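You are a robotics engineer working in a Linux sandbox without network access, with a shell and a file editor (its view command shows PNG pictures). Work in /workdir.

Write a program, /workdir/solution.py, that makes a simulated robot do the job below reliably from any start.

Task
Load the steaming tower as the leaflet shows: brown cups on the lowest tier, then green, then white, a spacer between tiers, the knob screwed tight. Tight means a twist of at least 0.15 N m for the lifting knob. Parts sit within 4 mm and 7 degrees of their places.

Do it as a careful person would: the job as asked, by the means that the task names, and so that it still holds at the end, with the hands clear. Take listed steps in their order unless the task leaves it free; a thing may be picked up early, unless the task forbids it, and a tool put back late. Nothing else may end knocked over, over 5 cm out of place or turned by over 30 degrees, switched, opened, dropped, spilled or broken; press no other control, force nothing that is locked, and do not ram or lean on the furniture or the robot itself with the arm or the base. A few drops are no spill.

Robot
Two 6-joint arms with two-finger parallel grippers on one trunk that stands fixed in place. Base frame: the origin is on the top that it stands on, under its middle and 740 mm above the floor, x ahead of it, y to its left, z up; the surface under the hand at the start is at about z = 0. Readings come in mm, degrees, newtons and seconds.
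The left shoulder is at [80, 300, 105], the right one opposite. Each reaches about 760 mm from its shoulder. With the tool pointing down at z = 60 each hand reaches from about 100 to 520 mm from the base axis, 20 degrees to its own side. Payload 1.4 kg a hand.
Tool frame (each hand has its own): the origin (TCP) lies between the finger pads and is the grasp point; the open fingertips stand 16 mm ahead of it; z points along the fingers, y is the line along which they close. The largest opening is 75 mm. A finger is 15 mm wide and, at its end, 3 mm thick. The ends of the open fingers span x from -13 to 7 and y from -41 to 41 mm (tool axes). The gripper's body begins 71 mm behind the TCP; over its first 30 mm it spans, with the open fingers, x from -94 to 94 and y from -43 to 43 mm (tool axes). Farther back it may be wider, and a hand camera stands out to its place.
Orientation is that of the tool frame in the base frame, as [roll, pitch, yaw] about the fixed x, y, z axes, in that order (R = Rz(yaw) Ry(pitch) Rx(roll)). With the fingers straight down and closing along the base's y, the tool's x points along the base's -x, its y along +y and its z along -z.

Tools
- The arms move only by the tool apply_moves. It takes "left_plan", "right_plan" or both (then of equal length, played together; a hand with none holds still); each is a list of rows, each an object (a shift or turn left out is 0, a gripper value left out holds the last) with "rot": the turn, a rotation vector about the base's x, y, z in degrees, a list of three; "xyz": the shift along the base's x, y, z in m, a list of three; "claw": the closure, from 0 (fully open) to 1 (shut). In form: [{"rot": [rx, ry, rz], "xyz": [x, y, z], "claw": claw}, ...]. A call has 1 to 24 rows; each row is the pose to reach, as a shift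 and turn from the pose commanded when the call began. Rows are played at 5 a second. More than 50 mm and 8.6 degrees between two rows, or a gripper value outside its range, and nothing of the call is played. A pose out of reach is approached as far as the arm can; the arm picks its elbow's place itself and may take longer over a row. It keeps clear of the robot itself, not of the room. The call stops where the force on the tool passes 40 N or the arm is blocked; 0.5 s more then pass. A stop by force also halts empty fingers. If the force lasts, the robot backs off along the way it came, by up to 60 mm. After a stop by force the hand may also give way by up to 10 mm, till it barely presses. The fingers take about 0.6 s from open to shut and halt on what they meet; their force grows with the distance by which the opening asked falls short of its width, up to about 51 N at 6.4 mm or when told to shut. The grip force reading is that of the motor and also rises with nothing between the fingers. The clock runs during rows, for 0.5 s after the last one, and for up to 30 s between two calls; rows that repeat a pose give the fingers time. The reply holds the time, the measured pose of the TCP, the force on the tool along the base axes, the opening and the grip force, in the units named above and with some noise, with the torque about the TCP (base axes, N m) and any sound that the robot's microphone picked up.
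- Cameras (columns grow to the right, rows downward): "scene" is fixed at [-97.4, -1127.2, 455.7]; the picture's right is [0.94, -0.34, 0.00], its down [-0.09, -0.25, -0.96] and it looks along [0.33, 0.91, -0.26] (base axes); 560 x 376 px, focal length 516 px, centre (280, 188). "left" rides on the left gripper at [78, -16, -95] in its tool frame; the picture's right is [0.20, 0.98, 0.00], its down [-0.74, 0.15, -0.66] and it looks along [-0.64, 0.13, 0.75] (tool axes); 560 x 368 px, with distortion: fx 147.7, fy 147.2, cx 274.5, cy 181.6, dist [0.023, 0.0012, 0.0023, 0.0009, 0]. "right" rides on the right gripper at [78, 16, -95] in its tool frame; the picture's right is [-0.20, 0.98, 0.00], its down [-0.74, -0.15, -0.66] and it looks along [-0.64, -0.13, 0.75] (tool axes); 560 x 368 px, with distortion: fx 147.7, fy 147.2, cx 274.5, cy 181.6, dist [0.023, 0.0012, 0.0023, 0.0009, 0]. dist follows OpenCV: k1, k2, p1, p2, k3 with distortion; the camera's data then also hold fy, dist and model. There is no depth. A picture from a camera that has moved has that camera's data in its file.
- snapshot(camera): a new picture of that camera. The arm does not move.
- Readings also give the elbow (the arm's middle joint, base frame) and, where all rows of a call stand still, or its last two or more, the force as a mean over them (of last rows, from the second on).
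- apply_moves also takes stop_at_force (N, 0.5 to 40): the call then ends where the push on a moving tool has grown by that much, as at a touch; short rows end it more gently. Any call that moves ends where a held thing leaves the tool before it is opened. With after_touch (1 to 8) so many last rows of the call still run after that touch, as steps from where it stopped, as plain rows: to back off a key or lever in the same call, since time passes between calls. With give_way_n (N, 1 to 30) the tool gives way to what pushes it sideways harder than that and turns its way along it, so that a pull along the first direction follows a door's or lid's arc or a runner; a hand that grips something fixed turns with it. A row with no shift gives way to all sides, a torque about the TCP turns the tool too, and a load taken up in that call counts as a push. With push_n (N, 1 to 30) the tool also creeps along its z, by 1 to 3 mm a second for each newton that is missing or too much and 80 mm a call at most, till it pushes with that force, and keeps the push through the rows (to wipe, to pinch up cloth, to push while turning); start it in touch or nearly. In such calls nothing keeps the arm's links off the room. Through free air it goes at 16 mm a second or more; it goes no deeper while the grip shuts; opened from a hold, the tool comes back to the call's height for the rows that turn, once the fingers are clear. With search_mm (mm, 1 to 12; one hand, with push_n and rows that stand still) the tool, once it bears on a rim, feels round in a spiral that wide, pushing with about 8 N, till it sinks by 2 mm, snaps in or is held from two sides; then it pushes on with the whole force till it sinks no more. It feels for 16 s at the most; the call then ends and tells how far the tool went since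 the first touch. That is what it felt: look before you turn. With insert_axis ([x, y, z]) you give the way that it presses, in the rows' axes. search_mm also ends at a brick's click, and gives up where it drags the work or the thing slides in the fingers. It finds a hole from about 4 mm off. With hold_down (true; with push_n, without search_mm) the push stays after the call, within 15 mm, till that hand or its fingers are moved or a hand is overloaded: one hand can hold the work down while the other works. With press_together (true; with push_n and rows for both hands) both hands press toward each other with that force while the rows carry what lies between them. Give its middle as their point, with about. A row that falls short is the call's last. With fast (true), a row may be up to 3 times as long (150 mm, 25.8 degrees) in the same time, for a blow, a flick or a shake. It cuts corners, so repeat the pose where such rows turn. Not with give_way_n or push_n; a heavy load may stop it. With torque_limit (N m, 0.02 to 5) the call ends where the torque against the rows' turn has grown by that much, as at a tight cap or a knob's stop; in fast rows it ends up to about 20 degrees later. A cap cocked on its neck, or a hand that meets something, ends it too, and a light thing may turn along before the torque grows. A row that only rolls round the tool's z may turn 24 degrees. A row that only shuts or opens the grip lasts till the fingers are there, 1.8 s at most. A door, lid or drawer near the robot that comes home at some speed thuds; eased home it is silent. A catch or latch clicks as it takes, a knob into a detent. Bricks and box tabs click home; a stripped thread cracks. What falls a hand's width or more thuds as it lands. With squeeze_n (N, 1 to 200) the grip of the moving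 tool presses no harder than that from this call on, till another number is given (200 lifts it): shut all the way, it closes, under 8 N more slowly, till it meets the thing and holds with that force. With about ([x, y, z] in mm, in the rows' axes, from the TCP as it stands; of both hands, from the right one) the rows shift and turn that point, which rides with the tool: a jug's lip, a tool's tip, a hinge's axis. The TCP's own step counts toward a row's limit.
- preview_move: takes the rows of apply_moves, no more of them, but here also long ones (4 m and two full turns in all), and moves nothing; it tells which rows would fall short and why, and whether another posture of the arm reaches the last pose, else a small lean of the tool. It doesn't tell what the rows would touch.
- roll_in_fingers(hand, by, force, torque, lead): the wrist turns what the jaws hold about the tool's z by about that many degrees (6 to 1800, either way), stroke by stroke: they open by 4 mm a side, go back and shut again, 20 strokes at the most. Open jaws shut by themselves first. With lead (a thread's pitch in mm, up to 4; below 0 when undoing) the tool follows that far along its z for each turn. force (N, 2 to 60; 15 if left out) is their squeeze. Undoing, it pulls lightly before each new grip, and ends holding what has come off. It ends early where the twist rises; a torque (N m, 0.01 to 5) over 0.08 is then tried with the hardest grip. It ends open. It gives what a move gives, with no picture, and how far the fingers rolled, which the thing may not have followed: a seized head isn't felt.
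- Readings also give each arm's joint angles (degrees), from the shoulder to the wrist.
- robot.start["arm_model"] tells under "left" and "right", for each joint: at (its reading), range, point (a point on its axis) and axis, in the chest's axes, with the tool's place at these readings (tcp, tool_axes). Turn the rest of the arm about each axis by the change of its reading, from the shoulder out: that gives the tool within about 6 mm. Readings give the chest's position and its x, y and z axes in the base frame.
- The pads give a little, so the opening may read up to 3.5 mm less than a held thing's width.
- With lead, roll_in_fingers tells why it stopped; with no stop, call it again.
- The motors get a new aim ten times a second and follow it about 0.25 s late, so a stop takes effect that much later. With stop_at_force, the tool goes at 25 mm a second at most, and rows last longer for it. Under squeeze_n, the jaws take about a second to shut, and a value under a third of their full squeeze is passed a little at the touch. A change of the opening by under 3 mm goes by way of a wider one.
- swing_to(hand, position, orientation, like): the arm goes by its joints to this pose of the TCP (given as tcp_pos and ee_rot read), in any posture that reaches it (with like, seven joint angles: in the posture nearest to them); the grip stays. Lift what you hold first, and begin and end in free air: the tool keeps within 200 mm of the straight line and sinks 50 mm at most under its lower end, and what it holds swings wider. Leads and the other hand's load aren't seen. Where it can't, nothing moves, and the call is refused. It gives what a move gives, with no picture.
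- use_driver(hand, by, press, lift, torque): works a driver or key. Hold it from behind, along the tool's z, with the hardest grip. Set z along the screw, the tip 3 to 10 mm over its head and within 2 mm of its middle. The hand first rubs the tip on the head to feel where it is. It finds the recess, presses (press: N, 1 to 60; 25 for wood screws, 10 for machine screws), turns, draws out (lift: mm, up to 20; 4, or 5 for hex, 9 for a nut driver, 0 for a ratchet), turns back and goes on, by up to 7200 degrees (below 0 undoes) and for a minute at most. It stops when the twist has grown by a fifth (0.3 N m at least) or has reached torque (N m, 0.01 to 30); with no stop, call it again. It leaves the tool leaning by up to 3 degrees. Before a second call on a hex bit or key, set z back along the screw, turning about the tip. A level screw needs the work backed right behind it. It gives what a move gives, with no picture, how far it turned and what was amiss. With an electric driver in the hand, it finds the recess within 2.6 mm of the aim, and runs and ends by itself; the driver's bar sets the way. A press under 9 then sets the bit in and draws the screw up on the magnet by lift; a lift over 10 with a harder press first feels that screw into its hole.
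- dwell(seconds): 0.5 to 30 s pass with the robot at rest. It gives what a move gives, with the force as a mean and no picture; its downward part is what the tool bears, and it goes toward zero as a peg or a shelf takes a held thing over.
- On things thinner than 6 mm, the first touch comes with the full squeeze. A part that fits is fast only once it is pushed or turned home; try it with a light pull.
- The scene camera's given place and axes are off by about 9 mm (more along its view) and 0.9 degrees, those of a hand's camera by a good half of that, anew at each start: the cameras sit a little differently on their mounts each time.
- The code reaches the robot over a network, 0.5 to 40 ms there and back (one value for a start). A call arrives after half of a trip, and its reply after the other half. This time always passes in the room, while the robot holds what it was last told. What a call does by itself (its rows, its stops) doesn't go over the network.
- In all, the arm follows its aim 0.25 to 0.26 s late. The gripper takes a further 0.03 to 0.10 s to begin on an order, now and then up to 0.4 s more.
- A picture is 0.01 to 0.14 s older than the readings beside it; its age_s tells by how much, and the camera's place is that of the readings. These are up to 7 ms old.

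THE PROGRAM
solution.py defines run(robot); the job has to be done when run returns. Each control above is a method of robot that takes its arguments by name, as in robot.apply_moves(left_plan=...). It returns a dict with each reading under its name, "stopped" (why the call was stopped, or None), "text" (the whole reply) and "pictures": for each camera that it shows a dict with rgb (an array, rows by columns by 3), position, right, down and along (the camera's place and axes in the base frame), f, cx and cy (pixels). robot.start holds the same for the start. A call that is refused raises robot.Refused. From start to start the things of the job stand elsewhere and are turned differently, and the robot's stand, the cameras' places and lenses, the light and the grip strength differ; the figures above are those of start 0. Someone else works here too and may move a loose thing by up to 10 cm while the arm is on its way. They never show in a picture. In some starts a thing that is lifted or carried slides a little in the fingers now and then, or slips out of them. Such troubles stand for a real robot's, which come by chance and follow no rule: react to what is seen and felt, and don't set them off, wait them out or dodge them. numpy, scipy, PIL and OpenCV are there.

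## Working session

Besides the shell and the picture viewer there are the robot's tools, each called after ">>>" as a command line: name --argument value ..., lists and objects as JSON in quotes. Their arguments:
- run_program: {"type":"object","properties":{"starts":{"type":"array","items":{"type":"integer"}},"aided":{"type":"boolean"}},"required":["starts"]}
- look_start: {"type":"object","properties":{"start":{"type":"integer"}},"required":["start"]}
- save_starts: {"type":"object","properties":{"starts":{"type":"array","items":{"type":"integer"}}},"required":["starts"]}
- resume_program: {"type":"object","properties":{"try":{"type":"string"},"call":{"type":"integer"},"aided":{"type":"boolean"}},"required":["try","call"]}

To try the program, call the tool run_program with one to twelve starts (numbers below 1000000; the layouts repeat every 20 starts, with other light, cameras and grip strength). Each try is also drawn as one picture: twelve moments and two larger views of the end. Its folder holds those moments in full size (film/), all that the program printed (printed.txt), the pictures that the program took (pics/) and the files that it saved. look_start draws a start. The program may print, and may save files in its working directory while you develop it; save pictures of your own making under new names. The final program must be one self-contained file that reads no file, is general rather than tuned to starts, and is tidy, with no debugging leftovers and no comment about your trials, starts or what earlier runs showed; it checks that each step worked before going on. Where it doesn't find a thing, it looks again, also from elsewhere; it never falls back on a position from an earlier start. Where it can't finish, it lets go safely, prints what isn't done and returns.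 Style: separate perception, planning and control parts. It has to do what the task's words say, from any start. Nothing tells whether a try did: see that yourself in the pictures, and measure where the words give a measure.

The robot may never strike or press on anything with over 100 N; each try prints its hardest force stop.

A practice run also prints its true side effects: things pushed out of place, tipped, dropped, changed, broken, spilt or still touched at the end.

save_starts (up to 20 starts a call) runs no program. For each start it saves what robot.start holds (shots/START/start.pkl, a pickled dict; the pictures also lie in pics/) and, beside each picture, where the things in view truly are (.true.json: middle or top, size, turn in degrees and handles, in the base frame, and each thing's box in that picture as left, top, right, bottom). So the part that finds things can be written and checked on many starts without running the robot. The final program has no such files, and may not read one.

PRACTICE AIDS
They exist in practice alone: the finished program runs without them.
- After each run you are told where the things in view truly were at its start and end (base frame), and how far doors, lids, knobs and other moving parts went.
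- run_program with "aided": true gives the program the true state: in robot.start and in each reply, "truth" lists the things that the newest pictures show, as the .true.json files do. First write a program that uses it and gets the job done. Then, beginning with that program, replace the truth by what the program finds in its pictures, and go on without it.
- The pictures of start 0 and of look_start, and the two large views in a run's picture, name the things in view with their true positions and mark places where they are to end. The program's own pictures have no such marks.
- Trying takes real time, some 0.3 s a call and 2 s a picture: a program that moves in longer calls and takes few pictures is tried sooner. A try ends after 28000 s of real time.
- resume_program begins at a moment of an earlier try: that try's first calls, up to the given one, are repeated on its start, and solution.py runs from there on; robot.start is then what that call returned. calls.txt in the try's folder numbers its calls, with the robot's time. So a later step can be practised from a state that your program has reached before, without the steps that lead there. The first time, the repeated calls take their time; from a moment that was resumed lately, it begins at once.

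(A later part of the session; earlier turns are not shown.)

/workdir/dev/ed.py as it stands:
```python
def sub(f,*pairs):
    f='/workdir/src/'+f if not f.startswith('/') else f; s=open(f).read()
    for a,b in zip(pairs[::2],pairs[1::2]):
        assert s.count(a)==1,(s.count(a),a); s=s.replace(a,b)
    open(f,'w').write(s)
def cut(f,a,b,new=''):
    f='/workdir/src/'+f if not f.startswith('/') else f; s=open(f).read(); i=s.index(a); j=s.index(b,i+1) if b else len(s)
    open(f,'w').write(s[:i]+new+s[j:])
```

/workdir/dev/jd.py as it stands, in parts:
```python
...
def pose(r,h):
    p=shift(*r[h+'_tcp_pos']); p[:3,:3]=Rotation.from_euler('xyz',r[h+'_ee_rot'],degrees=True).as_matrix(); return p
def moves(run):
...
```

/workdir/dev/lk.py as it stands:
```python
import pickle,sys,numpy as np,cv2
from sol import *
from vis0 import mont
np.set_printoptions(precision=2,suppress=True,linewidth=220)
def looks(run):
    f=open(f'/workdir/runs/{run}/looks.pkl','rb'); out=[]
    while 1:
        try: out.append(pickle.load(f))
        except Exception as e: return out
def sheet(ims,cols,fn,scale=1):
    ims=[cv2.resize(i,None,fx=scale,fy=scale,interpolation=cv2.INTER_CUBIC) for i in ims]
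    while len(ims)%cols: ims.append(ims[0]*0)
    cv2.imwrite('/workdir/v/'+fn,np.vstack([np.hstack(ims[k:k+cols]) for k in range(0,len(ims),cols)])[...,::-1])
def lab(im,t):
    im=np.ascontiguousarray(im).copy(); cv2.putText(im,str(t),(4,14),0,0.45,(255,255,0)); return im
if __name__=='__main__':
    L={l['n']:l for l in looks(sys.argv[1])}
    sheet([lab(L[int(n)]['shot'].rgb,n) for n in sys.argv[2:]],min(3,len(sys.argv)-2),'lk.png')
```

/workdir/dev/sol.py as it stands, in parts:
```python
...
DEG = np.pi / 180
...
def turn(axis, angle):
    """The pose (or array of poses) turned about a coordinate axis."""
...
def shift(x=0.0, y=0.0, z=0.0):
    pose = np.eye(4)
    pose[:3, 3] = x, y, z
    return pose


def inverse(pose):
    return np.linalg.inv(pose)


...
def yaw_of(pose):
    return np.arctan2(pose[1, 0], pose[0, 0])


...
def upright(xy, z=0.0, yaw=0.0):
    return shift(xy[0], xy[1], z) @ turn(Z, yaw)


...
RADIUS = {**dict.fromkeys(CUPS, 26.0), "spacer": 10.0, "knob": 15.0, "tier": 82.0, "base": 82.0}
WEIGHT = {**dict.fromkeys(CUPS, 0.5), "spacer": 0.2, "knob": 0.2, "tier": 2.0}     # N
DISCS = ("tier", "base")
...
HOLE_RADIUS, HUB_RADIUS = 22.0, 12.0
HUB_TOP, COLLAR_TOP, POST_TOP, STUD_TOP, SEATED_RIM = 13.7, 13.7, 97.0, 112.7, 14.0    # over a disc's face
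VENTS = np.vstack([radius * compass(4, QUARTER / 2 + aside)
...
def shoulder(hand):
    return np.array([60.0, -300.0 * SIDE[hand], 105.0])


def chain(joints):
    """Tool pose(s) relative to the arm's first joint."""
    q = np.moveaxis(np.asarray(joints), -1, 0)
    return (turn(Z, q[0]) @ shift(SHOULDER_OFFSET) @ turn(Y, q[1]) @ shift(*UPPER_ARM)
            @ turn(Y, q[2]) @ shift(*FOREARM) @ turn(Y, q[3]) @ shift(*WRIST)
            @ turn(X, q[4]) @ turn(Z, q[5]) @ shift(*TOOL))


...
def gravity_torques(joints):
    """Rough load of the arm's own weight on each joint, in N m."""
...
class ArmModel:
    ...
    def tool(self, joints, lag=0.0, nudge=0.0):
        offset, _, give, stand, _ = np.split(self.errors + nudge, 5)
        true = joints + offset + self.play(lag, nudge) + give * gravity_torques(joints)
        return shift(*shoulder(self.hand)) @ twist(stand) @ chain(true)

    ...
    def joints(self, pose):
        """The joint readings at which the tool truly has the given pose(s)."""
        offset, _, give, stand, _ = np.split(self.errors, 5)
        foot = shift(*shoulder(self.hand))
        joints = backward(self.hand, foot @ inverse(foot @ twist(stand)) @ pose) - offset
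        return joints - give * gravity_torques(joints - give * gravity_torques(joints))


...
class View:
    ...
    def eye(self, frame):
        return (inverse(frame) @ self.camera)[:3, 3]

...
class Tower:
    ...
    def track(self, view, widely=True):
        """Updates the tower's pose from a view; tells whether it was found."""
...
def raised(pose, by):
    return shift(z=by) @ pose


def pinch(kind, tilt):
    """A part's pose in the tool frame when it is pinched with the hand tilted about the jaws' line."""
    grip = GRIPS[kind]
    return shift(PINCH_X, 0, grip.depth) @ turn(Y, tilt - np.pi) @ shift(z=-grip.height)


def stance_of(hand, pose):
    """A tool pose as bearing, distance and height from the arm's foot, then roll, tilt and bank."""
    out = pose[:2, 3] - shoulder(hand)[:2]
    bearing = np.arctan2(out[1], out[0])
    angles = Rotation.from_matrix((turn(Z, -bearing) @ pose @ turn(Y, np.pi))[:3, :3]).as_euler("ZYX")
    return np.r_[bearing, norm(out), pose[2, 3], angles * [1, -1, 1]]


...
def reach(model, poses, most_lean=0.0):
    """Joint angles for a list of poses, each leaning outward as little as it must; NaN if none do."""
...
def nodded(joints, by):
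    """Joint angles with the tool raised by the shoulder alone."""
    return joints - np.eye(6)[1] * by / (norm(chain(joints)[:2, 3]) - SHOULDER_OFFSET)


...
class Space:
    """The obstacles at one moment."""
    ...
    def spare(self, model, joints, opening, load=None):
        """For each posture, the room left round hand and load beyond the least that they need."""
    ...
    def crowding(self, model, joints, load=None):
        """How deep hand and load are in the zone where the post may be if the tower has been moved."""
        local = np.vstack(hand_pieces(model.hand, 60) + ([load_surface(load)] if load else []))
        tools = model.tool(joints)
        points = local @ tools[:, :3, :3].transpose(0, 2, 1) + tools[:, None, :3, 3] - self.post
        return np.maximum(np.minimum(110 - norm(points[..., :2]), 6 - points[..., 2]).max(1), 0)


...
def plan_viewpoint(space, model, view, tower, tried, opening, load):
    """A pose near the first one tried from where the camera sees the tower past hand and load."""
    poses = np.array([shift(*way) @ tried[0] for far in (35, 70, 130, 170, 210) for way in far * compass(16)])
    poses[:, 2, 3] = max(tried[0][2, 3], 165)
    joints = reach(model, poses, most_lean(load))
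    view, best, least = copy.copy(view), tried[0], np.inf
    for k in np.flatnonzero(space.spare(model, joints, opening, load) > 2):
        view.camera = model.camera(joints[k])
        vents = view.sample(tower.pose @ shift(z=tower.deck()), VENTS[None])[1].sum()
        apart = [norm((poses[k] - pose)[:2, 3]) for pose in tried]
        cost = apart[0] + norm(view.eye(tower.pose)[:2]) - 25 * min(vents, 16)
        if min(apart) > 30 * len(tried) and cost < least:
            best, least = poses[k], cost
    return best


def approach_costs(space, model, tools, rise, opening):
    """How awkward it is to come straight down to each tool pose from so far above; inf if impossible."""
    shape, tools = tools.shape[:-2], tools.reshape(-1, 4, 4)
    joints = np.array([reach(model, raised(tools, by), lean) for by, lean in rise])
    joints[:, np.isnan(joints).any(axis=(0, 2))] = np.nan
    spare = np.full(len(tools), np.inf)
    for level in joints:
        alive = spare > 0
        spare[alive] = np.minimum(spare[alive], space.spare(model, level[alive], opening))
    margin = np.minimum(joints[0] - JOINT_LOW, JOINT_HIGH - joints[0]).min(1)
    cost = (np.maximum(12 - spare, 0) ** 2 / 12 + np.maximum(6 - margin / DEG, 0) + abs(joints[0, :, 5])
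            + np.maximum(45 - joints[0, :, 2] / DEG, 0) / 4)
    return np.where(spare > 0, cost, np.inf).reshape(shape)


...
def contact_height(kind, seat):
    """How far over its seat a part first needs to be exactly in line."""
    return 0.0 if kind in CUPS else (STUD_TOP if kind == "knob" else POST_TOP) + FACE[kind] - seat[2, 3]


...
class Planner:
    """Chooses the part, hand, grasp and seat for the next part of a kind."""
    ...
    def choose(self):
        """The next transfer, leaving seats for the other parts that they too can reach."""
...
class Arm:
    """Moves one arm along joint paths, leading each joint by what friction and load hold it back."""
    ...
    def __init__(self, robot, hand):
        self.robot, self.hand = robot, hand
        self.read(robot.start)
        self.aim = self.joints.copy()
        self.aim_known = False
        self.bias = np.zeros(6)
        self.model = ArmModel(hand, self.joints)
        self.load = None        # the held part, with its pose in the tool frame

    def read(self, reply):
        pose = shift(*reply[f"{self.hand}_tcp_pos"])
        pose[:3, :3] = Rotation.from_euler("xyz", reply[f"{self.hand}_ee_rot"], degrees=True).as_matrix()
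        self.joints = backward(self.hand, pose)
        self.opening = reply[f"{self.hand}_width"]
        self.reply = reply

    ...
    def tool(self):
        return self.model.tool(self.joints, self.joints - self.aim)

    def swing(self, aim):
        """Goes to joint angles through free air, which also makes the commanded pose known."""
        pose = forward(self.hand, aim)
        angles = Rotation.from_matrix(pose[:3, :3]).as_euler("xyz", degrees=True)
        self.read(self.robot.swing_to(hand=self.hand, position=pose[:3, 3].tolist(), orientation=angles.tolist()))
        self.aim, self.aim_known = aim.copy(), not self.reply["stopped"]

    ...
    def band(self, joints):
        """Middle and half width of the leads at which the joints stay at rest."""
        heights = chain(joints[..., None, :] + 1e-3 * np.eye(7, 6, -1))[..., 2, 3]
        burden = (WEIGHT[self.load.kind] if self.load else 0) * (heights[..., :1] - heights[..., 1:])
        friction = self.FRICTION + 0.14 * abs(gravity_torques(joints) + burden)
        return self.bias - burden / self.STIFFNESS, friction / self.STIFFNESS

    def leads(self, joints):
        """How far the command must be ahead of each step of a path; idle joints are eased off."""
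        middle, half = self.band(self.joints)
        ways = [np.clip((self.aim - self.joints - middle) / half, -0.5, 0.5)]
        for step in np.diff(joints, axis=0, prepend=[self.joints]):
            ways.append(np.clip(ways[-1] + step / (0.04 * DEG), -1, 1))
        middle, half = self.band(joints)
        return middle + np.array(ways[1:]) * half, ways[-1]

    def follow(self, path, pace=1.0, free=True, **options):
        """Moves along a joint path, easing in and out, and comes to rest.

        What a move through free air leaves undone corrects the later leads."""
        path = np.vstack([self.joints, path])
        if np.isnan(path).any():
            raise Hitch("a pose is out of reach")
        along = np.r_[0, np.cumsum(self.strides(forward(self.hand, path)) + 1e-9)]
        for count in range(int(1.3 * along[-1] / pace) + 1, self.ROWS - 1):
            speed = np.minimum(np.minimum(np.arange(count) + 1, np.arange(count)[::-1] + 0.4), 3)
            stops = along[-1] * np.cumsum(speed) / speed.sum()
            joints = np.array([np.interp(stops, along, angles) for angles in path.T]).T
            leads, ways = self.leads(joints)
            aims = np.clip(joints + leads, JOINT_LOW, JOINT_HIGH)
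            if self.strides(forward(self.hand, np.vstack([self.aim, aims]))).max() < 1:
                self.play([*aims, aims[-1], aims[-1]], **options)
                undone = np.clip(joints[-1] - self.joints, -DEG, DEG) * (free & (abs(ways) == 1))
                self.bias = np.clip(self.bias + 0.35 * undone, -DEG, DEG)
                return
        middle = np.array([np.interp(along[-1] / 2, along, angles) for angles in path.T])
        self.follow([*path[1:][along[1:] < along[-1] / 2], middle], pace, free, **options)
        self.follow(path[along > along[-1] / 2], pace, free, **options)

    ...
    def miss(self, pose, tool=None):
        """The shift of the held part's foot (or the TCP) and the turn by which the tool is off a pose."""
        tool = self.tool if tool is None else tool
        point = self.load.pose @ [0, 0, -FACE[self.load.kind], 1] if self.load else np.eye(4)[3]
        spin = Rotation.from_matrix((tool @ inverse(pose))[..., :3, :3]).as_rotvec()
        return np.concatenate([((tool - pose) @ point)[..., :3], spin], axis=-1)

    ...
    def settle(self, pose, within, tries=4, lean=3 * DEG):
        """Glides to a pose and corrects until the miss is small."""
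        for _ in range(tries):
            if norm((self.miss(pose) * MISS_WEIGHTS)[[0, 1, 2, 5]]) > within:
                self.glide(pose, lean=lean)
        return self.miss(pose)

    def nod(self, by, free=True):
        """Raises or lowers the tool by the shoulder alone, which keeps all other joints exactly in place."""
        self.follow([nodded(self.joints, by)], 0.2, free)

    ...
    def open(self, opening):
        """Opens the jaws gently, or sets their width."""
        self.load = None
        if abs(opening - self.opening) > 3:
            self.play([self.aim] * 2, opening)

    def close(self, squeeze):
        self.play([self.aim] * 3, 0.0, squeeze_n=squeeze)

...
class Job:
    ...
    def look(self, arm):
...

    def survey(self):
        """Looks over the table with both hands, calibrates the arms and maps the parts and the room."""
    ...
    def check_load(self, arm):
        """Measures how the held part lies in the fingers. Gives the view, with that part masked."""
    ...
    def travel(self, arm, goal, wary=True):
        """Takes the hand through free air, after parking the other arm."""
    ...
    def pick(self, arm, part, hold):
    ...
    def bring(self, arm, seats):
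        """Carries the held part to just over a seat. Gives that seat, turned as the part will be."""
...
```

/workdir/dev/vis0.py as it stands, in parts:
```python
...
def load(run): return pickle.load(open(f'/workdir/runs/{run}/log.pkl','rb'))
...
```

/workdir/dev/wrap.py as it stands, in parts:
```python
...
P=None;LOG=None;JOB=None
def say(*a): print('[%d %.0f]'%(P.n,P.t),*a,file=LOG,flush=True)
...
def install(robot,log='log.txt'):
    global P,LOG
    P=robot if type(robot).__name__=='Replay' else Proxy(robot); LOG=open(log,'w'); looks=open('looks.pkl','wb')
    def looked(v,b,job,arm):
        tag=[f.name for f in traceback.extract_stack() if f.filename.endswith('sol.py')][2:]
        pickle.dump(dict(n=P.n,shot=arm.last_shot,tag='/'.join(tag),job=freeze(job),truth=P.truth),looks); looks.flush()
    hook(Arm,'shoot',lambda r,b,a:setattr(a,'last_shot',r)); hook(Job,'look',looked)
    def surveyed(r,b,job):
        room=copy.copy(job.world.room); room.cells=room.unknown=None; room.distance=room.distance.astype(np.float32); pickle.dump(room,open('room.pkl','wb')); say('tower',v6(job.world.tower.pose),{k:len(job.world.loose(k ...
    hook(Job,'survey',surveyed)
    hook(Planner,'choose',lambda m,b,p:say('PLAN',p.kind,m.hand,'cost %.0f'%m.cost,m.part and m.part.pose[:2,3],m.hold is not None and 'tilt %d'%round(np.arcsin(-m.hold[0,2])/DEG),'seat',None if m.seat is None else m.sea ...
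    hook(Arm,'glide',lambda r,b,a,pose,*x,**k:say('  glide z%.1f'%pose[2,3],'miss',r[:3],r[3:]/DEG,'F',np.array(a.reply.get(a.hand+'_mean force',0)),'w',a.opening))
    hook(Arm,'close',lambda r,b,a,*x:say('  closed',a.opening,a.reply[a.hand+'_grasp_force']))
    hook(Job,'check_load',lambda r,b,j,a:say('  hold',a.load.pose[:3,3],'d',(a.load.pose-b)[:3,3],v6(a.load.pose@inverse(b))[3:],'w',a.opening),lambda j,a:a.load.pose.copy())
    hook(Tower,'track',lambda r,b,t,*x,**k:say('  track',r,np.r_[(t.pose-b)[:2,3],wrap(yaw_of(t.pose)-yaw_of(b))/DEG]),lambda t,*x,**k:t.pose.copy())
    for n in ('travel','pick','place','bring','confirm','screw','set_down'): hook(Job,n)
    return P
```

```bash
cd /workdir/runs; cut -c1-220 010_start43/log.txt | head -90
```

```text
[58 83] tower [322.3 -53.4  19.3   0.    0.    0.7] {'brown cup': 4, 'green cup': 4, 'white cup': 4, 'spacer': 2, 'tier': 2, 'knob': 1, 'base': 0}
[58 83] PLAN tier left cost 6 [293.9 366.4] tilt 10 seat [ 0.  0. 43.] spot None
[61 103]   track 0 [0. 0. 0.]
[62 104]   glide z39.2 miss [-0.1  0.9  0.3] [ 0.1 -0.2  0.2] F [-0.4  0.1  1. ] w 43.9
[63 106]   glide z23.2 miss [0.4 0.6 0.2] [ 0.1 -0.2  0.2] F [-0.1  0.5  0.9] w 43.9
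[65 107]   closed 23.0 57.0
[66 109]   glide z68.2 miss [ 0.1 -1.1  0.4] [-0.1 -0.1 -0.1] F [-0.5  0.5 -3.5] w 23.0
[67 109]   hold [ 1.3 -0.3 19.9] d [ 0.  -0.3 -0.1] [0.1 0.2 0. ] w 23.0
[70 118]   hold [ 1.2 -0.3 19.7] d [-0.1 -0.1 -0.3] [ 0.2  0.7 -0.1] w 23.0
[70 118]   track 0 [0. 0. 0.]
[72 120]   hold [ 1.3 -0.3 19.7] d [0.1 0.1 0.1] [-0.3 -0.6  0.2] w 23.0
[72 120]   track 14 [ 0.4 -1.4  0.1]
[74 122]   glide z160.9 miss [-3.   2.9 -1.8] [-1.2 -0.7  0.1] F [-0.2 -0.1 -0.7] w 23.0
[75 124]   glide z160.9 miss [ 0.2 -0.3  1.2] [-1.8 -1.4 -0. ] F [-1.9  2.  -3.2] w 23.0
[76 124]   hold [ 1.2 -0.3 19.7] d [-0.1 -0.1 -0.1] [ 0.1  0.6 -0.2] w 23.0
[76 124]   track 0 [0. 0. 0.]
[76 124] TRIAL 0 0 0 [([319.0, -41.0, 66.0], -91.0)] [([322.0, -54.0, 147.0], -89.0)]
[77 125]   glide z160.4 miss [ 0.1 -0.3 -0.5] [-0.2 -0.3  0.3] F [ 3.  -4.2  0.8] w 23.0
[78 126]   > nod 8 [-0.7 -0.  16.4] [-2.  -1.7  0.2] F [-2.9  3.3 -0.2]
[79 128]   > nod -6 [-1.1 -0.6 16. ] [-1.8 -1.5  0.1] F [-3.4  4.   5.3]
[80 130]   > nod -12 [-1.3 -0.9 15.5] [-1.6 -1.3  0.1] F [-3.5  3.7  7.6]
[81 130]    truth [([319.0, -41.0, 66.0], -91.0)] [([321.0, -53.0, 141.0], -89.0)]
[82 145]   > search [ -3.4  15.1 -71.2] [-2.3 -0.9 -0.1] F [ 0.5 -1.5  4.5]
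[82 145] ['stopped in row 2 (left hand): it sank and bears again, or is held from two sides; the commanded pose is now the measured one']
[83 145]    truth [([317.0, -39.0, 66.0], -90.0)] [([318.0, -39.0, 53.0], -89.0)]
[85 149]   glide z160.8 miss [-1.  -0.4  1.3] [-1.4 -1.3 -0.6] F [-0.3  0.7 -3.9] w 23.0
[86 149]   hold [ 1.4 -0.4 19.6] d [ 0.2 -0.  -0.1] [-0.2  1.5 -0.2] w 23.0
[86 149]   track 0 [0. 0. 0.]
[86 149] TRIAL 1 0 0 [([323.0, -49.0, 66.0], -90.0)] [([321.0, -53.0, 147.0], -90.0)]
[87 151]   glide z160.3 miss [-0.4 -1.1 -2.7] [ 0.1 -0.2 -0.2] F [ 3.5 -5.   0.3] w 23.0
[88 152]   glide z160.3 miss [-0.  -0.5  0.4] [-0.1 -0.5 -0.2] F [ 2.1 -3.  -0.8] w 23.0
[89 153]   > nod 8 [ 0.3  1.4 13.8] [-1.3 -1.8 -0.2] F [-1.2  1.8 -0.6]
[90 155]   > nod -6 [-0.   3.6 -3.4] [ 1.3 -0.2 -0.1] F [-2.   2.9 -1.8]
[91 155]    truth [([323.0, -49.0, 66.0], -90.0)] [([322.0, -50.0, 121.0], -90.0)]
[92 156]   glide z160.7 miss [ 1.3  1.2 -5.1] [-0.3 -1.   0.1] F [ 1.2 -1.5 -2. ] w 23.0
[93 156]   hold [ 1.4 -0.4 19.5] d [-0.  0. -0.] [0. 0. 0.] w 23.0
[93 156]   track 0 [0. 0. 0.]
[93 156] TRIAL 0 1 0 [([323.0, -49.0, 66.0], -90.0)] [([323.0, -52.0, 140.0], -89.0)]
[94 158]   glide z160.3 miss [ 1.2 -1.  -0.9] [ 0.4 -0.3  0.1] F [ 3.2 -4.1  0.5] w 23.0
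[95 159]   glide z160.3 miss [ 1.6 -0.6 -0.8] [ 0.4 -0.3  0.2] F [ 3.1 -4.3  0.5] w 23.0
[96 160]   glide z160.3 miss [-0.7 -0.1 -0.6] [0.3 0.2 0. ] F [ 3.3 -4.2  0.4] w 23.0
[97 161]   > nod 8 [-2.6  1.   9.8] [-0.9 -0.7 -0.1] F [-1.5  1.8 -2.7]
[98 163]   > nod -6 [-1.5  2.2 -1.1] [0.5 0.2 0. ] F [-1.7  2.5 -1.8]
[99 164]   > nod -12 [-1.1  3.1 -9.7] [1.9 0.5 0.1] F [-1.9  3.6 -1.8]
[100 164]    truth [([323.0, -50.0, 66.0], -90.0)] [([322.0, -50.0, 115.0], -89.0)]
[101 166]   glide z160.7 miss [ 1.5  2.  -0.5] [-0.2 -0.9  0.4] F [ 1.2 -1.8 -2.3] w 23.0
[102 166]   hold [ 1.4 -0.4 19.5] d [-0. -0. -0.] [-0.1  0.  -0. ] w 23.0
[102 166]   track 0 [0. 0. 0.]
[102 166] TRIAL -1 0 0 [([323.0, -50.0, 66.0], -90.0)] [([323.0, -51.0, 145.0], -89.0)]
[103 167]   glide z160.3 miss [-0.5 -0.1 -0.9] [0.  0.1 0.2] F [ 3.5 -4.1  0.6] w 23.0
[104 168]   > nod 8 [-2.   1.1  7.3] [-0.8 -0.4  0.2] F [-2.   2.7 -3.3]
[105 170]   > nod -6 [-0.7  2.8 -2.3] [0.4 0.2 0.3] F [-1.9  2.2 -1.5]
[106 171]   > nod -12 [ -0.8   3.3 -10.1] [1.6 0.7 0.3] F [-2.2  3.9 -3. ]
[107 171]    truth [([322.0, -50.0, 66.0], -89.0)] [([322.0, -50.0, 114.0], -89.0)]
[108 173]   glide z160.7 miss [ 0.8 -1.7  6.2] [-1.5 -1.1 -0.1] F [-0.6  0.6 -3.8] w 23.0
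[109 173]   hold [ 1.5 -0.3 19.6] d [0. 0. 0.] [ 0.1 -0.   0.1] w 23.0
[109 173]   track 0 [0. 0. 0.]
[109 173] TRIAL 0 -1 0 [([322.0, -50.0, 66.0], -89.0)] [([323.0, -54.0, 151.0], -90.0)]
[110 174]   glide z160.3 miss [ 0.8 -1.6 -0.5] [-0.1  0.1  0.1] F [ 3.2 -4.   0.5] w 23.0
[111 175]   glide z160.3 miss [ 0.7 -0.7 -0.8] [0.  0.2 0.1] F [ 2.6 -3.1 -0.7] w 23.0
[112 176]   glide z160.3 miss [ 0.4 -0.9 -0.7] [0.  0.2 0.1] F [ 2.5 -3.2 -0.6] w 23.0
[113 177]   glide z160.3 miss [ 0.7 -0.2  0.4] [-0.1 -0.  -0.1] F [ 3.  -4.3  0.4] w 23.0
[114 178]   > nod 8 [-0.2  0.4 12.4] [-1.3 -0.9 -0. ] F [-0.7  1.  -2.1]
[115 180]   > nod -6 [ 0.4  1.8 -0.7] [0.4 0.3 0. ] F [-1.5  1.9 -1.6]
[116 181]   > nod -12 [-1.5  1.7 -2.9] [ 0.9  0.6 -0.1] F [-0.9  2.2 -0.9]
[117 181]    truth [([322.0, -50.0, 66.0], -89.0)] [([322.0, -51.0, 121.0], -89.0)]
[118 202]   > search [  0.7   1.5 -71.8] [-0.9 -1.  -0.6] F [ 0.6 -0.3  4.2]
[118 202] []
[119 202]    truth [([323.0, -52.0, 66.0], -90.0)] [([323.0, -52.0, 53.0], -90.0)]
[121 206]   glide z160.7 miss [-0.8  3.7  4.9] [-0.7 -0.7  0.2] F [-2.9  4.2 -5. ] w 23.0
[122 206]   hold [ 1.5 -0.3 19.6] d [0. 0. 0.] [-0.  -0.1  0.1] w 23.0
[122 206]   track 0 [0. 0. 0.]
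[122 206] TRIAL 0 0 5 [([323.0, -52.0, 66.0], -90.0)] [([321.0, -50.0, 151.0], -89.0)]
[123 207]   glide z160.3 miss [-0.5 -0.4  0.4] [-0.3  0.3 -0.6] F [ 3.8 -4.3  0.6] w 23.0
[124 209]   > nod 8 [-1.1  0.4 12.1] [-1.6 -0.5  4.4] F [-1.3  1.4 -2.2]
[125 210]   > nod -6 [-0.5  0.6 -1.8] [0.1 0.1 4.4] F [ 1.  -0.1 -0.3]
[126 212]   > nod -12 [-0.4  0.7 -2.3] [0.2 0.1 4.4] F [-0.9  1.8 -0.6]
[127 212]    truth [([323.0, -52.0, 66.0], -90.0)] [([322.0, -52.0, 122.0], -85.0)]
[128 217]   > search [  1.    2.2 -20.4] [1.1 0.3 4.2] F [ 1.6 -1.6  4.8]
[128 217] ['stopped in row 2 (left hand): it sank and bears again, or is held from two sides; the commanded pose is now the measured one']
[129 217]    truth [([323.0, -52.0, 66.0], -90.0)] [([323.0, -52.0, 104.0], -85.0)]
[131 220]   glide z160.7 miss [-1.9  2.4  2.3] [-0.8 -0.6  0.2] F [ 0.1  0.1 -3. ] w 23.0
[132 220]   hold [ 1.4 -0.2 19.7] d [-0.   0.1  0.1] [0.2 0.  0. ] w 23.0
[132 220]   track 0 [0. 0. 0.]
[132 220] TRIAL 0 0 -10 [([323.0, -52.0, 66.0], -89.0)] [([321.0, -50.0, 148.0], -89.0)]
[133 222]   glide z160.5 miss [-0.7  1.8  0.3] [-0.1  0.4  0.2] F [ 2.6 -3.4 -0.2] w 23.0
[134 223]   glide z160.5 miss [-0.9  1.5  0.1] [-0.   0.4  0.1] F [ 1.  -1.3 -1.7] w 23.0
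[135 224]   glide z160.5 miss [ 1.8  0.3 -2.5] [-0.3  0.2  0.4] F [ 3.  -3.8  0.7] w 23.0
[136 226]   glide z160.5 miss [-1.5  2.9 -1.3] [-0.1  0.4  0.2] F [ 3.5 -4.1  0.7] w 23.0
[137 227]   glide z160.5 miss [ 0.  -0.2  3. ] [-1.1 -0.1  0.1] F [-2.4  3.  -4.2] w 23.0
```

```bash
cd /workdir/runs; cat > /workdir/dev/s1.py <<'E'
import sys,re
for f in sys.argv[1:]:
    print(f); n=0; last=''
    for l in open(f):
        if 'TRIAL' in l: print(); print(re.sub(r'\.0\b|[\[\]\(\),]','',l.split('TRIAL')[1].strip()),end=' || '); n=0
        elif 'glide' in l: n+=1
        elif '> nod 8' in l: print('g%d'%n,l.split('nod 8')[1].split(']')[0]+']',end=' ')
        elif '> ' in l: print(l.split('>')[1].split()[0][0],l.split('[')[2].split(']')[0].split()[-1],end=' ')
        elif 'truth' in l: print('T',re.sub(r'\.0\b|[\[\]\(\),]','',l.split('truth')[1].strip()),end=' | ')
        elif 'PLAN' in l or 'HITCH' in l or 'Error' in l: print(l.strip())
        elif 'track' in l and 'track 0' not in l: print('tr',l.split('track')[1].strip(),end=' ')
    print()
E
python /workdir/dev/s1.py 010*/log.txt; cd ../dev; python - <<'E'
from lk import *
for l in looks('010_start43')[2:6]: print(l['n'],l['job'].arms['left'].tool[:3,3],[(x['centre'],x['yaw']) for x in l['truth'] if x['centre'][2]>30])
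E
```

```text
010_start43/log.txt
[58 83] PLAN tier left cost 6 [293.9 366.4] tilt 10 seat [ 0.  0. 43.] spot None
tr 14 [ 0.4 -1.4  0.1] 
0 0 0 319 -41 66 -91 322 -54 147 -89 || g1  [-0.7 -0.  16.4] n 16. n 15.5 T 319 -41 66 -91 321 -53 141 -89 | s -71.2 T 317 -39 66 -90 318 -39 53 -89 | 
1 0 0 323 -49 66 -90 321 -53 147 -90 || g2  [ 0.3  1.4 13.8] n -3.4 T 323 -49 66 -90 322 -50 121 -90 | 
0 1 0 323 -49 66 -90 323 -52 140 -89 || g3  [-2.6  1.   9.8] n -1.1 n -9.7 T 323 -50 66 -90 322 -50 115 -89 | 
-1 0 0 323 -50 66 -90 323 -51 145 -89 || g1  [-2.   1.1  7.3] n -2.3 n -10.1 T 322 -50 66 -89 322 -50 114 -89 | 
0 -1 0 322 -50 66 -89 323 -54 151 -90 || g4  [-0.2  0.4 12.4] n -0.7 n -2.9 T 322 -50 66 -89 322 -51 121 -89 | s -71.8 T 323 -52 66 -90 323 -52 53 -90 | 
0 0 5 323 -52 66 -90 321 -50 151 -89 || g1  [-1.1  0.4 12.1] n -1.8 n -2.3 T 323 -52 66 -90 322 -52 122 -85 | s -20.4 T 323 -52 66 -90 323 -52 104 -85 | 
0 0 -10 323 -52 66 -89 321 -50 148 -89 || g6  [-2.2  2.3  9.5] n -2.3 n -3.2 T 323 -52 66 -89 323 -52 121 -99 | 
2 0 0 323 -52 66 -89 322 -54 144 -90 || g5  [ 0.4  0.9 10.9] n -5.3 T 323 -52 66 -89 323 -52 119 -89 | 
0 -2 0 323 -52 66 -89 323 -53 147 -89 || g3  [-0.5 -0.7 11.1] n -0.3 n -1.6 T 323 -52 66 -89 322 -53 123 -89 | s -72.3 T 324 -53 66 -89 324 -53 52 -89 | 
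-3 0 0 324 -54 66 -89 324 -53 150 -89 || g2  [-2.4  0.2  5.2] n -1.3 n -8. T 323 -53 66 -89 322 -53 116 -89 | 
0 3 0 323 -53 66 -89 323 -55 140 -89 || g5  [-0.3  2.6 10.4] n -6. T 323 -53 66 -89 323 -53 118 -90 | 
010_start44/log.txt
[58 83] PLAN tier left cost 6 [380.6 152.8] tilt 15 seat [ 0.  0. 43.] spot None
tr 30 [ 1.6 -1.4 -0.3] tr 16 [-1.2  0.4  0.2] 
0 0 0 331 -53 66 -93 330 -55 146 -93 || g3  [-1.1  0.9  8. ] n -1.8 n -7. T 330 -53 66 -93 330 -53 117 -93 | tr 14 [ 0.3 -0.  -0.1] 
1 0 0 330 -53 66 -93 329 -52 142 -93 || g2  [ 0.6 -0.3 11.9] n -1.6 n -8.3 T 331 -53 66 -93 331 -54 116 -93 | tr 14 [-0.1  0.2  0.1] 
0 1 0 331 -53 66 -93 330 -52 142 -93 || g6  [ 1.7 -1.8 12.1] n -6.1 T 331 -53 66 -93 331 -54 118 -93 | 
-1 0 0 331 -53 66 -93 329 -52 148 -93 || g3  [-1.4  0.7 14.2] n 0.2 n -2.6 T 331 -53 66 -93 329 -54 122 -93 | s -73.3 T 331 -55 66 -92 331 -55 51 -92 | tr 14 [ 1.  -2.2  0.7] 
0 -1 0 331 -55 66 -92 330 -53 149 -93 || g5  [-1.9  1.2  8.1] n -5. T 331 -55 66 -92 330 -55 119 -92 | tr 14 [-1.2 -0.3 -0.1] 
0 0 5 331 -55 66 -92 331 -55 141 -92 || g5  [-0.3  0.8  9.5] n -3.8 T 331 -55 66 -92 331 -55 121 -87 | 
0 0 -10 331 -55 66 -92 331 -53 145 -91 || g2  [ 0.8  0.3 11.1] n -1.9 n -3.2 T 331 -55 66 -92 331 -55 121 -102 | 
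2 0 0 331 -55 66 -92 329 -54 144 -93 || g2  [ 1.5 -0.9  9.7] n -2.7 n -9.7 T 331 -55 66 -92 331 -56 115 -93 | 
0 -2 0 331 -55 66 -92 330 -55 145 -92 || g6  [ 0.7 -1.7 10.4] n -1.6 n -8. T 331 -55 66 -92 331 -56 116 -92 | tr 14 [ 0.6 -0.   0.2] 
-3 0 0 331 -55 66 -92 330 -54 144 -92 || g5  [-2.3 -0.9 11.5] n -2. n -9.4 T 331 -56 66 -92 330 -56 115 -92 | tr 16 [ 0.2  0.1 -0.1] 
0 3 0 331 -56 66 -92 331 -56 148 -92 || g2  [-1.   2.7 12.4] n -2.9 n -11. T 331 -55 66 -92 331 -55 114 -92 | 
010_start45/log.txt
[58 84] PLAN tier left cost 5 [207.7 515.2] tilt 5 seat [ 0.  0. 43.] spot None
tr 14 [ 0.3 -0.8 -0.2] 
0 0 0 329 152 66 -87 328 152 147 -177 || g3  [-1.   0.5  7.8] n -4.2 T 329 152 66 -87 329 151 120 -177 | 
1 0 0 329 152 66 -87 327 152 145 -177 || g2  [-0.3  0.3  8.4] n -4.2 T 329 152 66 -87 329 151 120 -177 | 
0 1 0 329 152 66 -87 327 152 145 -177 || g0  [-1.3  1.1 12.6] n -5.2 T 329 152 66 -87 329 151 119 -177 | 
-1 0 0 329 152 66 -87 328 152 145 -177 || g1  [-1.7  0.6  9.3] n -3.9 T 329 152 66 -87 328 151 121 -177 | 
0 -1 0 329 152 66 -87 327 151 145 -177 || g0  [-0.6 -0.4 10.8] n -2.8 n -8.9 T 329 152 66 -87 329 151 116 -177 | 
0 0 5 329 152 66 -87 330 151 145 -177 || g2  [-0.8 -0.1 10.5] n -2.8 n -4.7 T 329 152 66 -87 329 152 120 -172 | 
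0 0 -10 329 152 66 -87 330 152 144 -177 || g3  [-0.6  0.4  8.8] n -3.1 T 329 152 66 -87 329 152 121 173 | 
2 0 0 329 152 66 -87 326 150 148 -178 || g3  [ 0.6 -0.5 11.3] n -2.5 n -10. T 329 152 66 -87 329 152 115 -178 | 
0 -2 0 329 152 66 -87 328 152 145 -178 || g3  [-1.5 -2.4  7.9] n -1.6 n -9.7 T 329 152 66 -87 329 151 115 -178 | 
-3 0 0 329 152 66 -87 327 152 147 -178 || g6  [-5.4  0.3 15.5] n -1.4 n -2.3 T 329 151 66 -87 328 150 124 -178 | s -9.6 T 329 151 66 -87 328 151 116 -178 | 
0 3 0 329 151 66 -88 330 150 145 -178 || g2  [-1.3  3.6 10.8] n -2.6 n -3.8 T 329 151 66 -88 328 152 122 -178 | 
67 [291.81 365.43  68.59] [([322.0, -53.0, 66.0], -89.0), ([293.0, 366.0, 54.0], 2.0)]
70 [323.29 -52.03 166.74] [([322.0, -53.0, 66.0], -89.0), ([323.0, -54.0, 152.0], -90.0)]
72 [310.88 -87.76 156.88] [([322.0, -53.0, 66.0], -89.0), ([310.0, -90.0, 142.0], -90.0)]
76 [322.55 -52.04 162.04] [([319.0, -41.0, 66.0], -91.0), ([322.0, -54.0, 147.0], -89.0)]
```

```bash
cd /workdir/dev; cat > jd5.py <<'E'
from jd import *
K=Arm.STIFFNESS
for run in ('010_start43','010_start44','010_start45'):
    S=[];h='left'
    for m in moves(run):
        if m['h']!=h or m['n']<66: continue
        if m['r']['stopped'] or 'push_n' in m['kw']: continue
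        lag=m['aims'][-1]-m['q1']; mv=m['q1']-m['q0']; way=np.sign(mv); ok=(abs(mv)>0.3*DEG)&(m['r']['left_tcp_pos'][2]>150)
        H=chain(m['q1']+1e-3*np.eye(7,6,-1))[:,2,3]
        S.append((lag,way,ok,gravity_torques(m['q1']),H[0]-H[1:],mv,m['n']))
    lag,way,ok,tau,lev,mv,n=[np.array(x) for x in zip(*S)]
    print(run,'lever',np.median(lev,0),'model mid',np.median(-2*lev/K,0)/DEG,'half',np.median((Arm.FRICTION+.14*abs(tau+2*lev))/K,0)/DEG)
    for j in range(5):
        u,d=lag[ok[:,j]&(way[:,j]>0),j]/DEG,lag[ok[:,j]&(way[:,j]<0),j]/DEG
        if len(u) and len(d): print(' ',j,'mid %.2f half %.2f'%((np.median(u)+np.median(d))/2,(np.median(u)-np.median(d))/2),'sd %.2f %.2f'%(u.std(),d.std()),len(u),len(d))
E
python jd5.py; python jd.py 010_start43 66 80;  python jd.py 010_start45 70 92
```

```text
010_start43 lever [ 0.00  0.42  0.26  0.02 -0.00 -0.00] model mid [ 0.00 -0.60 -0.37 -0.27  0.05  0.00] half [ 0.39  1.39  0.89  0.81  0.52  0.52]
  0 mid 0.06 half 0.36 sd 0.12 0.22 4 6
  1 mid -0.93 half 1.50 sd 1.69 0.41 22 18
  2 mid -0.40 half 0.52 sd 0.71 0.80 24 20
  3 mid -0.45 half 0.56 sd 0.55 0.63 16 13
  4 mid 0.02 half 0.49 sd 0.36 0.10 12 4
010_start44 lever [ 0.00  0.42  0.25  0.02 -0.00  0.00] model mid [ 0.00 -0.60 -0.36 -0.18  0.01 -0.00] half [ 0.39  1.40  0.88  0.77  0.52  0.52]
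  0 mid 0.10 half 0.30 sd 0.00 0.21 1 3
  1 mid -0.88 half 1.39 sd 0.94 0.27 8 18
  2 mid -0.59 half 0.30 sd 0.77 0.76 21 15
  3 mid -0.86 half -0.25 sd 0.88 0.45 7 12
  4 mid -0.13 half 0.76 sd 0.04 0.09 8 5
010_start45 lever [ 0.00  0.29  0.25 -0.00 -0.01  0.00] model mid [ 0.00 -0.41 -0.35  0.02  0.13 -0.02] half [ 0.39  1.02  0.89  0.69  0.53  0.52]
  0 mid 0.02 half 0.43 sd 0.11 0.19 8 10
  1 mid -0.49 half 1.31 sd 0.45 0.29 13 20
  2 mid -0.55 half 0.93 sd 0.44 0.53 14 14
  3 mid 0.10 half 0.62 sd 0.38 0.39 15 15
  4 mid 0.05 half 0.80 sd 0.06 0.11 4 4
66 7 ask [-0.45 -4.54 -9.35 11.79  0.36 -0.84] lag [-0.23 -1.04 -1.41  0.56  0.29 -0.52]
68 17 ask [-40.96  -0.19 -30.75  31.25   3.02  11.50] lag [-0.42 -0.38 -0.60  0.41  0.50  0.81]
69 17 ask [-29.62  46.52 -53.62   3.62   1.18  10.56] lag [ 0.19  0.75 -1.51  0.58 -0.53  0.50]
71 6 ask [-4.32  4.87 -8.24  0.30 -0.67 -4.09] lag [-0.32 -0.16 -1.68  0.95 -0.44 -0.88]
73 4 ask [ 4.11 -7.65  6.47  1.29  0.65  3.46] lag [ 0.23 -2.87  1.18  0.07  0.03  1.01]
74 4 ask [ 0.09  1.11  1.60  0.08 -0.98  1.20] lag [ 0.13  0.95 -0.77  0.19 -0.68  0.88]
75 3 ask [ 0.09  1.07 -2.81  0.08 -0.77  0.53] lag [ 0.09  0.43 -1.01 -0.16 -0.61  0.37]
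77 3 ask [ 0.09 -5.77  6.71 -5.34 -0.29  0.37] lag [ 0.09 -1.77 -0.47 -0.42 -0.37  0.45]
78 4 ask [ 0.09  2.46 -0.46 -0.32 -0.29  0.44] lag [ 0.13  1.60 -0.30 -0.41 -0.22  0.45]
79 6 ask [ 0.09  3.77 -0.34 -0.23 -0.22  0.44] lag [ 0.16  3.26  0.36 -0.77 -0.22  0.45]
80 6 ask [ 0.09  4.55 -0.33 -0.24 -0.22  0.44] lag [ 0.12  4.08  0.36 -0.74 -0.28  0.43]
71 6 ask [ -3.29  17.25 -24.44   5.45  -0.70  -3.68] lag [ 0.01 -0.15 -0.14  0.06 -0.64 -0.49]
73 7 ask [  3.99 -21.07  25.26  -6.28  -0.68   1.52] lag [ 0.47 -1.86  0.50 -0.49 -0.65  0.49]
74 4 ask [ 0.74 -2.43  3.40 -3.04 -0.34  0.66] lag [ 0.63 -2.05  0.50 -0.56 -0.25  0.65]
75 3 ask [ 0.63 -2.10  0.02 -0.59 -0.25  0.70] lag [ 0.30 -1.79 -0.00 -0.53 -0.38  0.45]
76 3 ask [-0.80 -1.33 -0.00 -0.61 -0.34  0.19] lag [-0.36 -1.39  0.02 -0.57 -0.31  0.32]
78 4 ask [-1.00 -4.55  3.90 -3.65 -1.67 -1.29] lag [-0.50 -1.80  0.83 -0.77 -0.71 -0.79]
79 3 ask [-0.50  0.66  0.14  1.12 -0.39 -0.81] lag [-0.47  0.62 -0.12  0.82 -0.48 -0.63]
80 3 ask [-0.23  0.55 -0.12 -0.99 -0.39 -0.39] lag [-0.28  0.39 -0.02 -0.84 -0.36 -0.45]
81 5 ask [-0.23  3.11 -0.01 -0.19 -0.36 -0.38] lag [-0.18  0.43 -0.21 -0.09 -0.35 -0.36]
82 5 ask [-0.18  3.15 -0.20  0.07 -0.35 -0.35] lag [-0.29  0.77 -0.30  0.08 -0.32 -0.34]
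84 5 ask [-0.58  0.40 -7.18  6.01 -0.32 -0.34] lag [-0.38  0.38 -1.28  0.54 -0.28 -0.37]
86 6 ask [ 0.76 -6.69  6.17 -6.34 -0.28 -0.38] lag [ 0.44 -1.63  0.11 -0.36 -0.18 -0.30]
87 3 ask [ 0.19 -1.99 -0.03 -0.26 -0.18 -0.30] lag [ 0.14 -1.60 -0.07 -0.26 -0.27 -0.37]
88 4 ask [ 0.14  2.89 -0.06 -0.10 -0.27 -0.36] lag [ 0.19  0.43 -0.26 -0.00 -0.29 -0.34]
89 5 ask [ 0.19  3.29 -0.25  0.16 -0.29 -0.33] lag [ 0.14  0.86 -0.45  0.20 -0.20 -0.35]
91 5 ask [-0.80  0.85 -7.82  6.66 -0.26 -0.35] lag [-0.46  0.80 -2.03  1.14 -0.29 -0.41]
```

```bash
cd /workdir/dev; python - <<'E'
from ed import *
sub('10_head.py','13.7, 97.0, 112.7','13.7, 94.5, 112.7','"tier": 2.0}','"tier": 2.7}')
sub('50_control.py','''        self.bias = np.zeros(6)
''','''        self.bias, self.drag = np.zeros(6), np.zeros(6)
''','''return self.bias - burden / self.STIFFNESS, friction / self.STIFFNESS''','''return self.bias - burden / self.STIFFNESS, self.drag + friction / self.STIFFNESS''',
'''                self.bias = np.clip(self.bias + 0.35 * undone, -DEG, DEG)
''','''                self.bias = np.clip(self.bias + 0.2 * undone, -0.6 * DEG, 0.6 * DEG)
                self.drag = np.clip(self.drag + 0.1 * undone * ways, -0.25 * DEG, 0.6 * DEG)
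''','/ half, -0.5, 0.5)]','/ half, -0.35, 0.35)]')
sub('40_plan.py','np.maximum(45 - joints[0, :, 2] / DEG, 0) / 4)','np.maximum(68 - joints[..., 2].min(0) / DEG, 0) ** 2 / 150)',
'6 - points[..., 2]).max(1)','18 - points[..., 2]).max(1)','opening, load) > 2):','opening, load) > 12):',
'    poses[:, 2, 3] = max(tried[0][2, 3], 165)','    poses[:, 2, 3] = max(tried[0][2, 3], 178)')
E
cat > ex1.py <<'E'
import traceback,os
from sol import *
import wrap as W
from wrap import say,v6
def run(robot):
    robot=W.install(robot)
    try: go(robot)
    except Exception: W.LOG.write(traceback.format_exc()); W.LOG.flush()
def tr(): return [(x['name'][:5],x['centre'],x['yaw']) for x in W.P.truth or [] if x['centre'][2]>30]
def go(robot):
    job=Job(robot); job.survey(); tower=job.world.tower
    kind='knob'; seat=shift(z=99.7+28)
    tower.seats=lambda k:[seat]
    move=Planner(job.world,job.models,kind).choose(); arm=job.arms[move.hand]; del tower.seats
    builtin=os.getcwd().endswith('45')
    if builtin: move.hold=pinch(kind,0)@turn(Z,yaw_of(inverse(pinch(kind,0))@move.hold))
    job.pick(arm,move.part,move.hold); load=arm.load
    seat=job.bring(arm,[move.seat]); hc=contact_height(kind,seat)
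    tower.track(job.check_load(arm),widely=False); say(tr())
    def text(): return [l for l in arm.reply['text'].split('\n') if ': [' not in l and '_' not in l.split(':')[0]]
    def rep(t):
        r=arm.reply; h=arm.hand; tx=text(); job.look(arm); p=inverse(tower.pose)@arm.tool@load.pose
        say('>',t,p[:3,3]-[0,0,28],'yaw %.0f'%(yaw_of(p)/DEG),'w',arm.opening,'lag6 %.1f'%((arm.aim-arm.joints)[5]/DEG),'F',np.array(r.get(h+'_mean force',r[h+'_wrist_force'])),'T',r[h+'_torque'][2],tr(),tx)
    out=tower.pose[:2,3]-shoulder(arm.hand)[:2]
    def at(z,yaw): return upright(tower.pose[:2,3],19.3+z+28)@turn(Z,yaw)@inverse(load.pose)
    y0=-stance_of(arm.hand,at(112,0))[3]; ys=y0+np.arange(110,-111,-5)*DEG
    J=reach(arm.model,at(113,ys)); ok=Space(job.world).spare(arm.model,J,40)>-5; ys=ys[ok]; say('range',(ys[[0,-1]]-y0)/DEG,len(ys))
    n=(len(ys)-1)//9*9+1 if len(ys)>9 else len(ys); ys=ys[(len(ys)-n)//2:][:n]
    if builtin: ys=ys[n//2:]
    goal=at(112.7,ys[0]); hover=arm.model.tool(nodded(reach(arm.model,goal[None],3*DEG)[0],7))
    job.travel(arm,raised(hover,10),wary=False); arm.settle(hover,0.8,tries=6,lean=5*DEG); rep('hover')
    arm.nod(-3-arm.miss(goal)[2],free=False); rep('nod'); arm.nod(-4,free=False); rep('nod')
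    if builtin:
        for k in range(8):
            arm.read(robot.roll_in_fingers(hand=arm.hand,by=360,force=20,torque=0.25,lead=2)); rep('roll')
        return
    for k in range(22):
        z=(inverse(tower.pose)@arm.tool@load.pose)[2,3]-28
        if k: z=z0
        z0=z
        try: arm.follow(reach(arm.model,at(z-3,ys[1:]),3*DEG),free=False,torque_limit=0.3)
        except Hitch as e: rep('STOP'); arm.swing(arm.joints)
        rep('stroke')
        z0=min((inverse(tower.pose)@arm.tool@load.pose)[2,3]-28,z0)
        arm.open(44); tower.track(job.look(arm),widely=False)
        now=y0+stance_of(arm.hand,arm.tool)[3]
        arm.follow(reach(arm.model,at(z0,np.r_[ys[ys>now][::-1],ys[0]]),3*DEG)); arm.settle(at(z0,ys[0]),1.2); arm.close(20); say('   z',z0,(inverse(tower.pose)@arm.tool@load.pose)[:3,3]-[0,0,28])
E
python build.py
```

```text
(no output)
```

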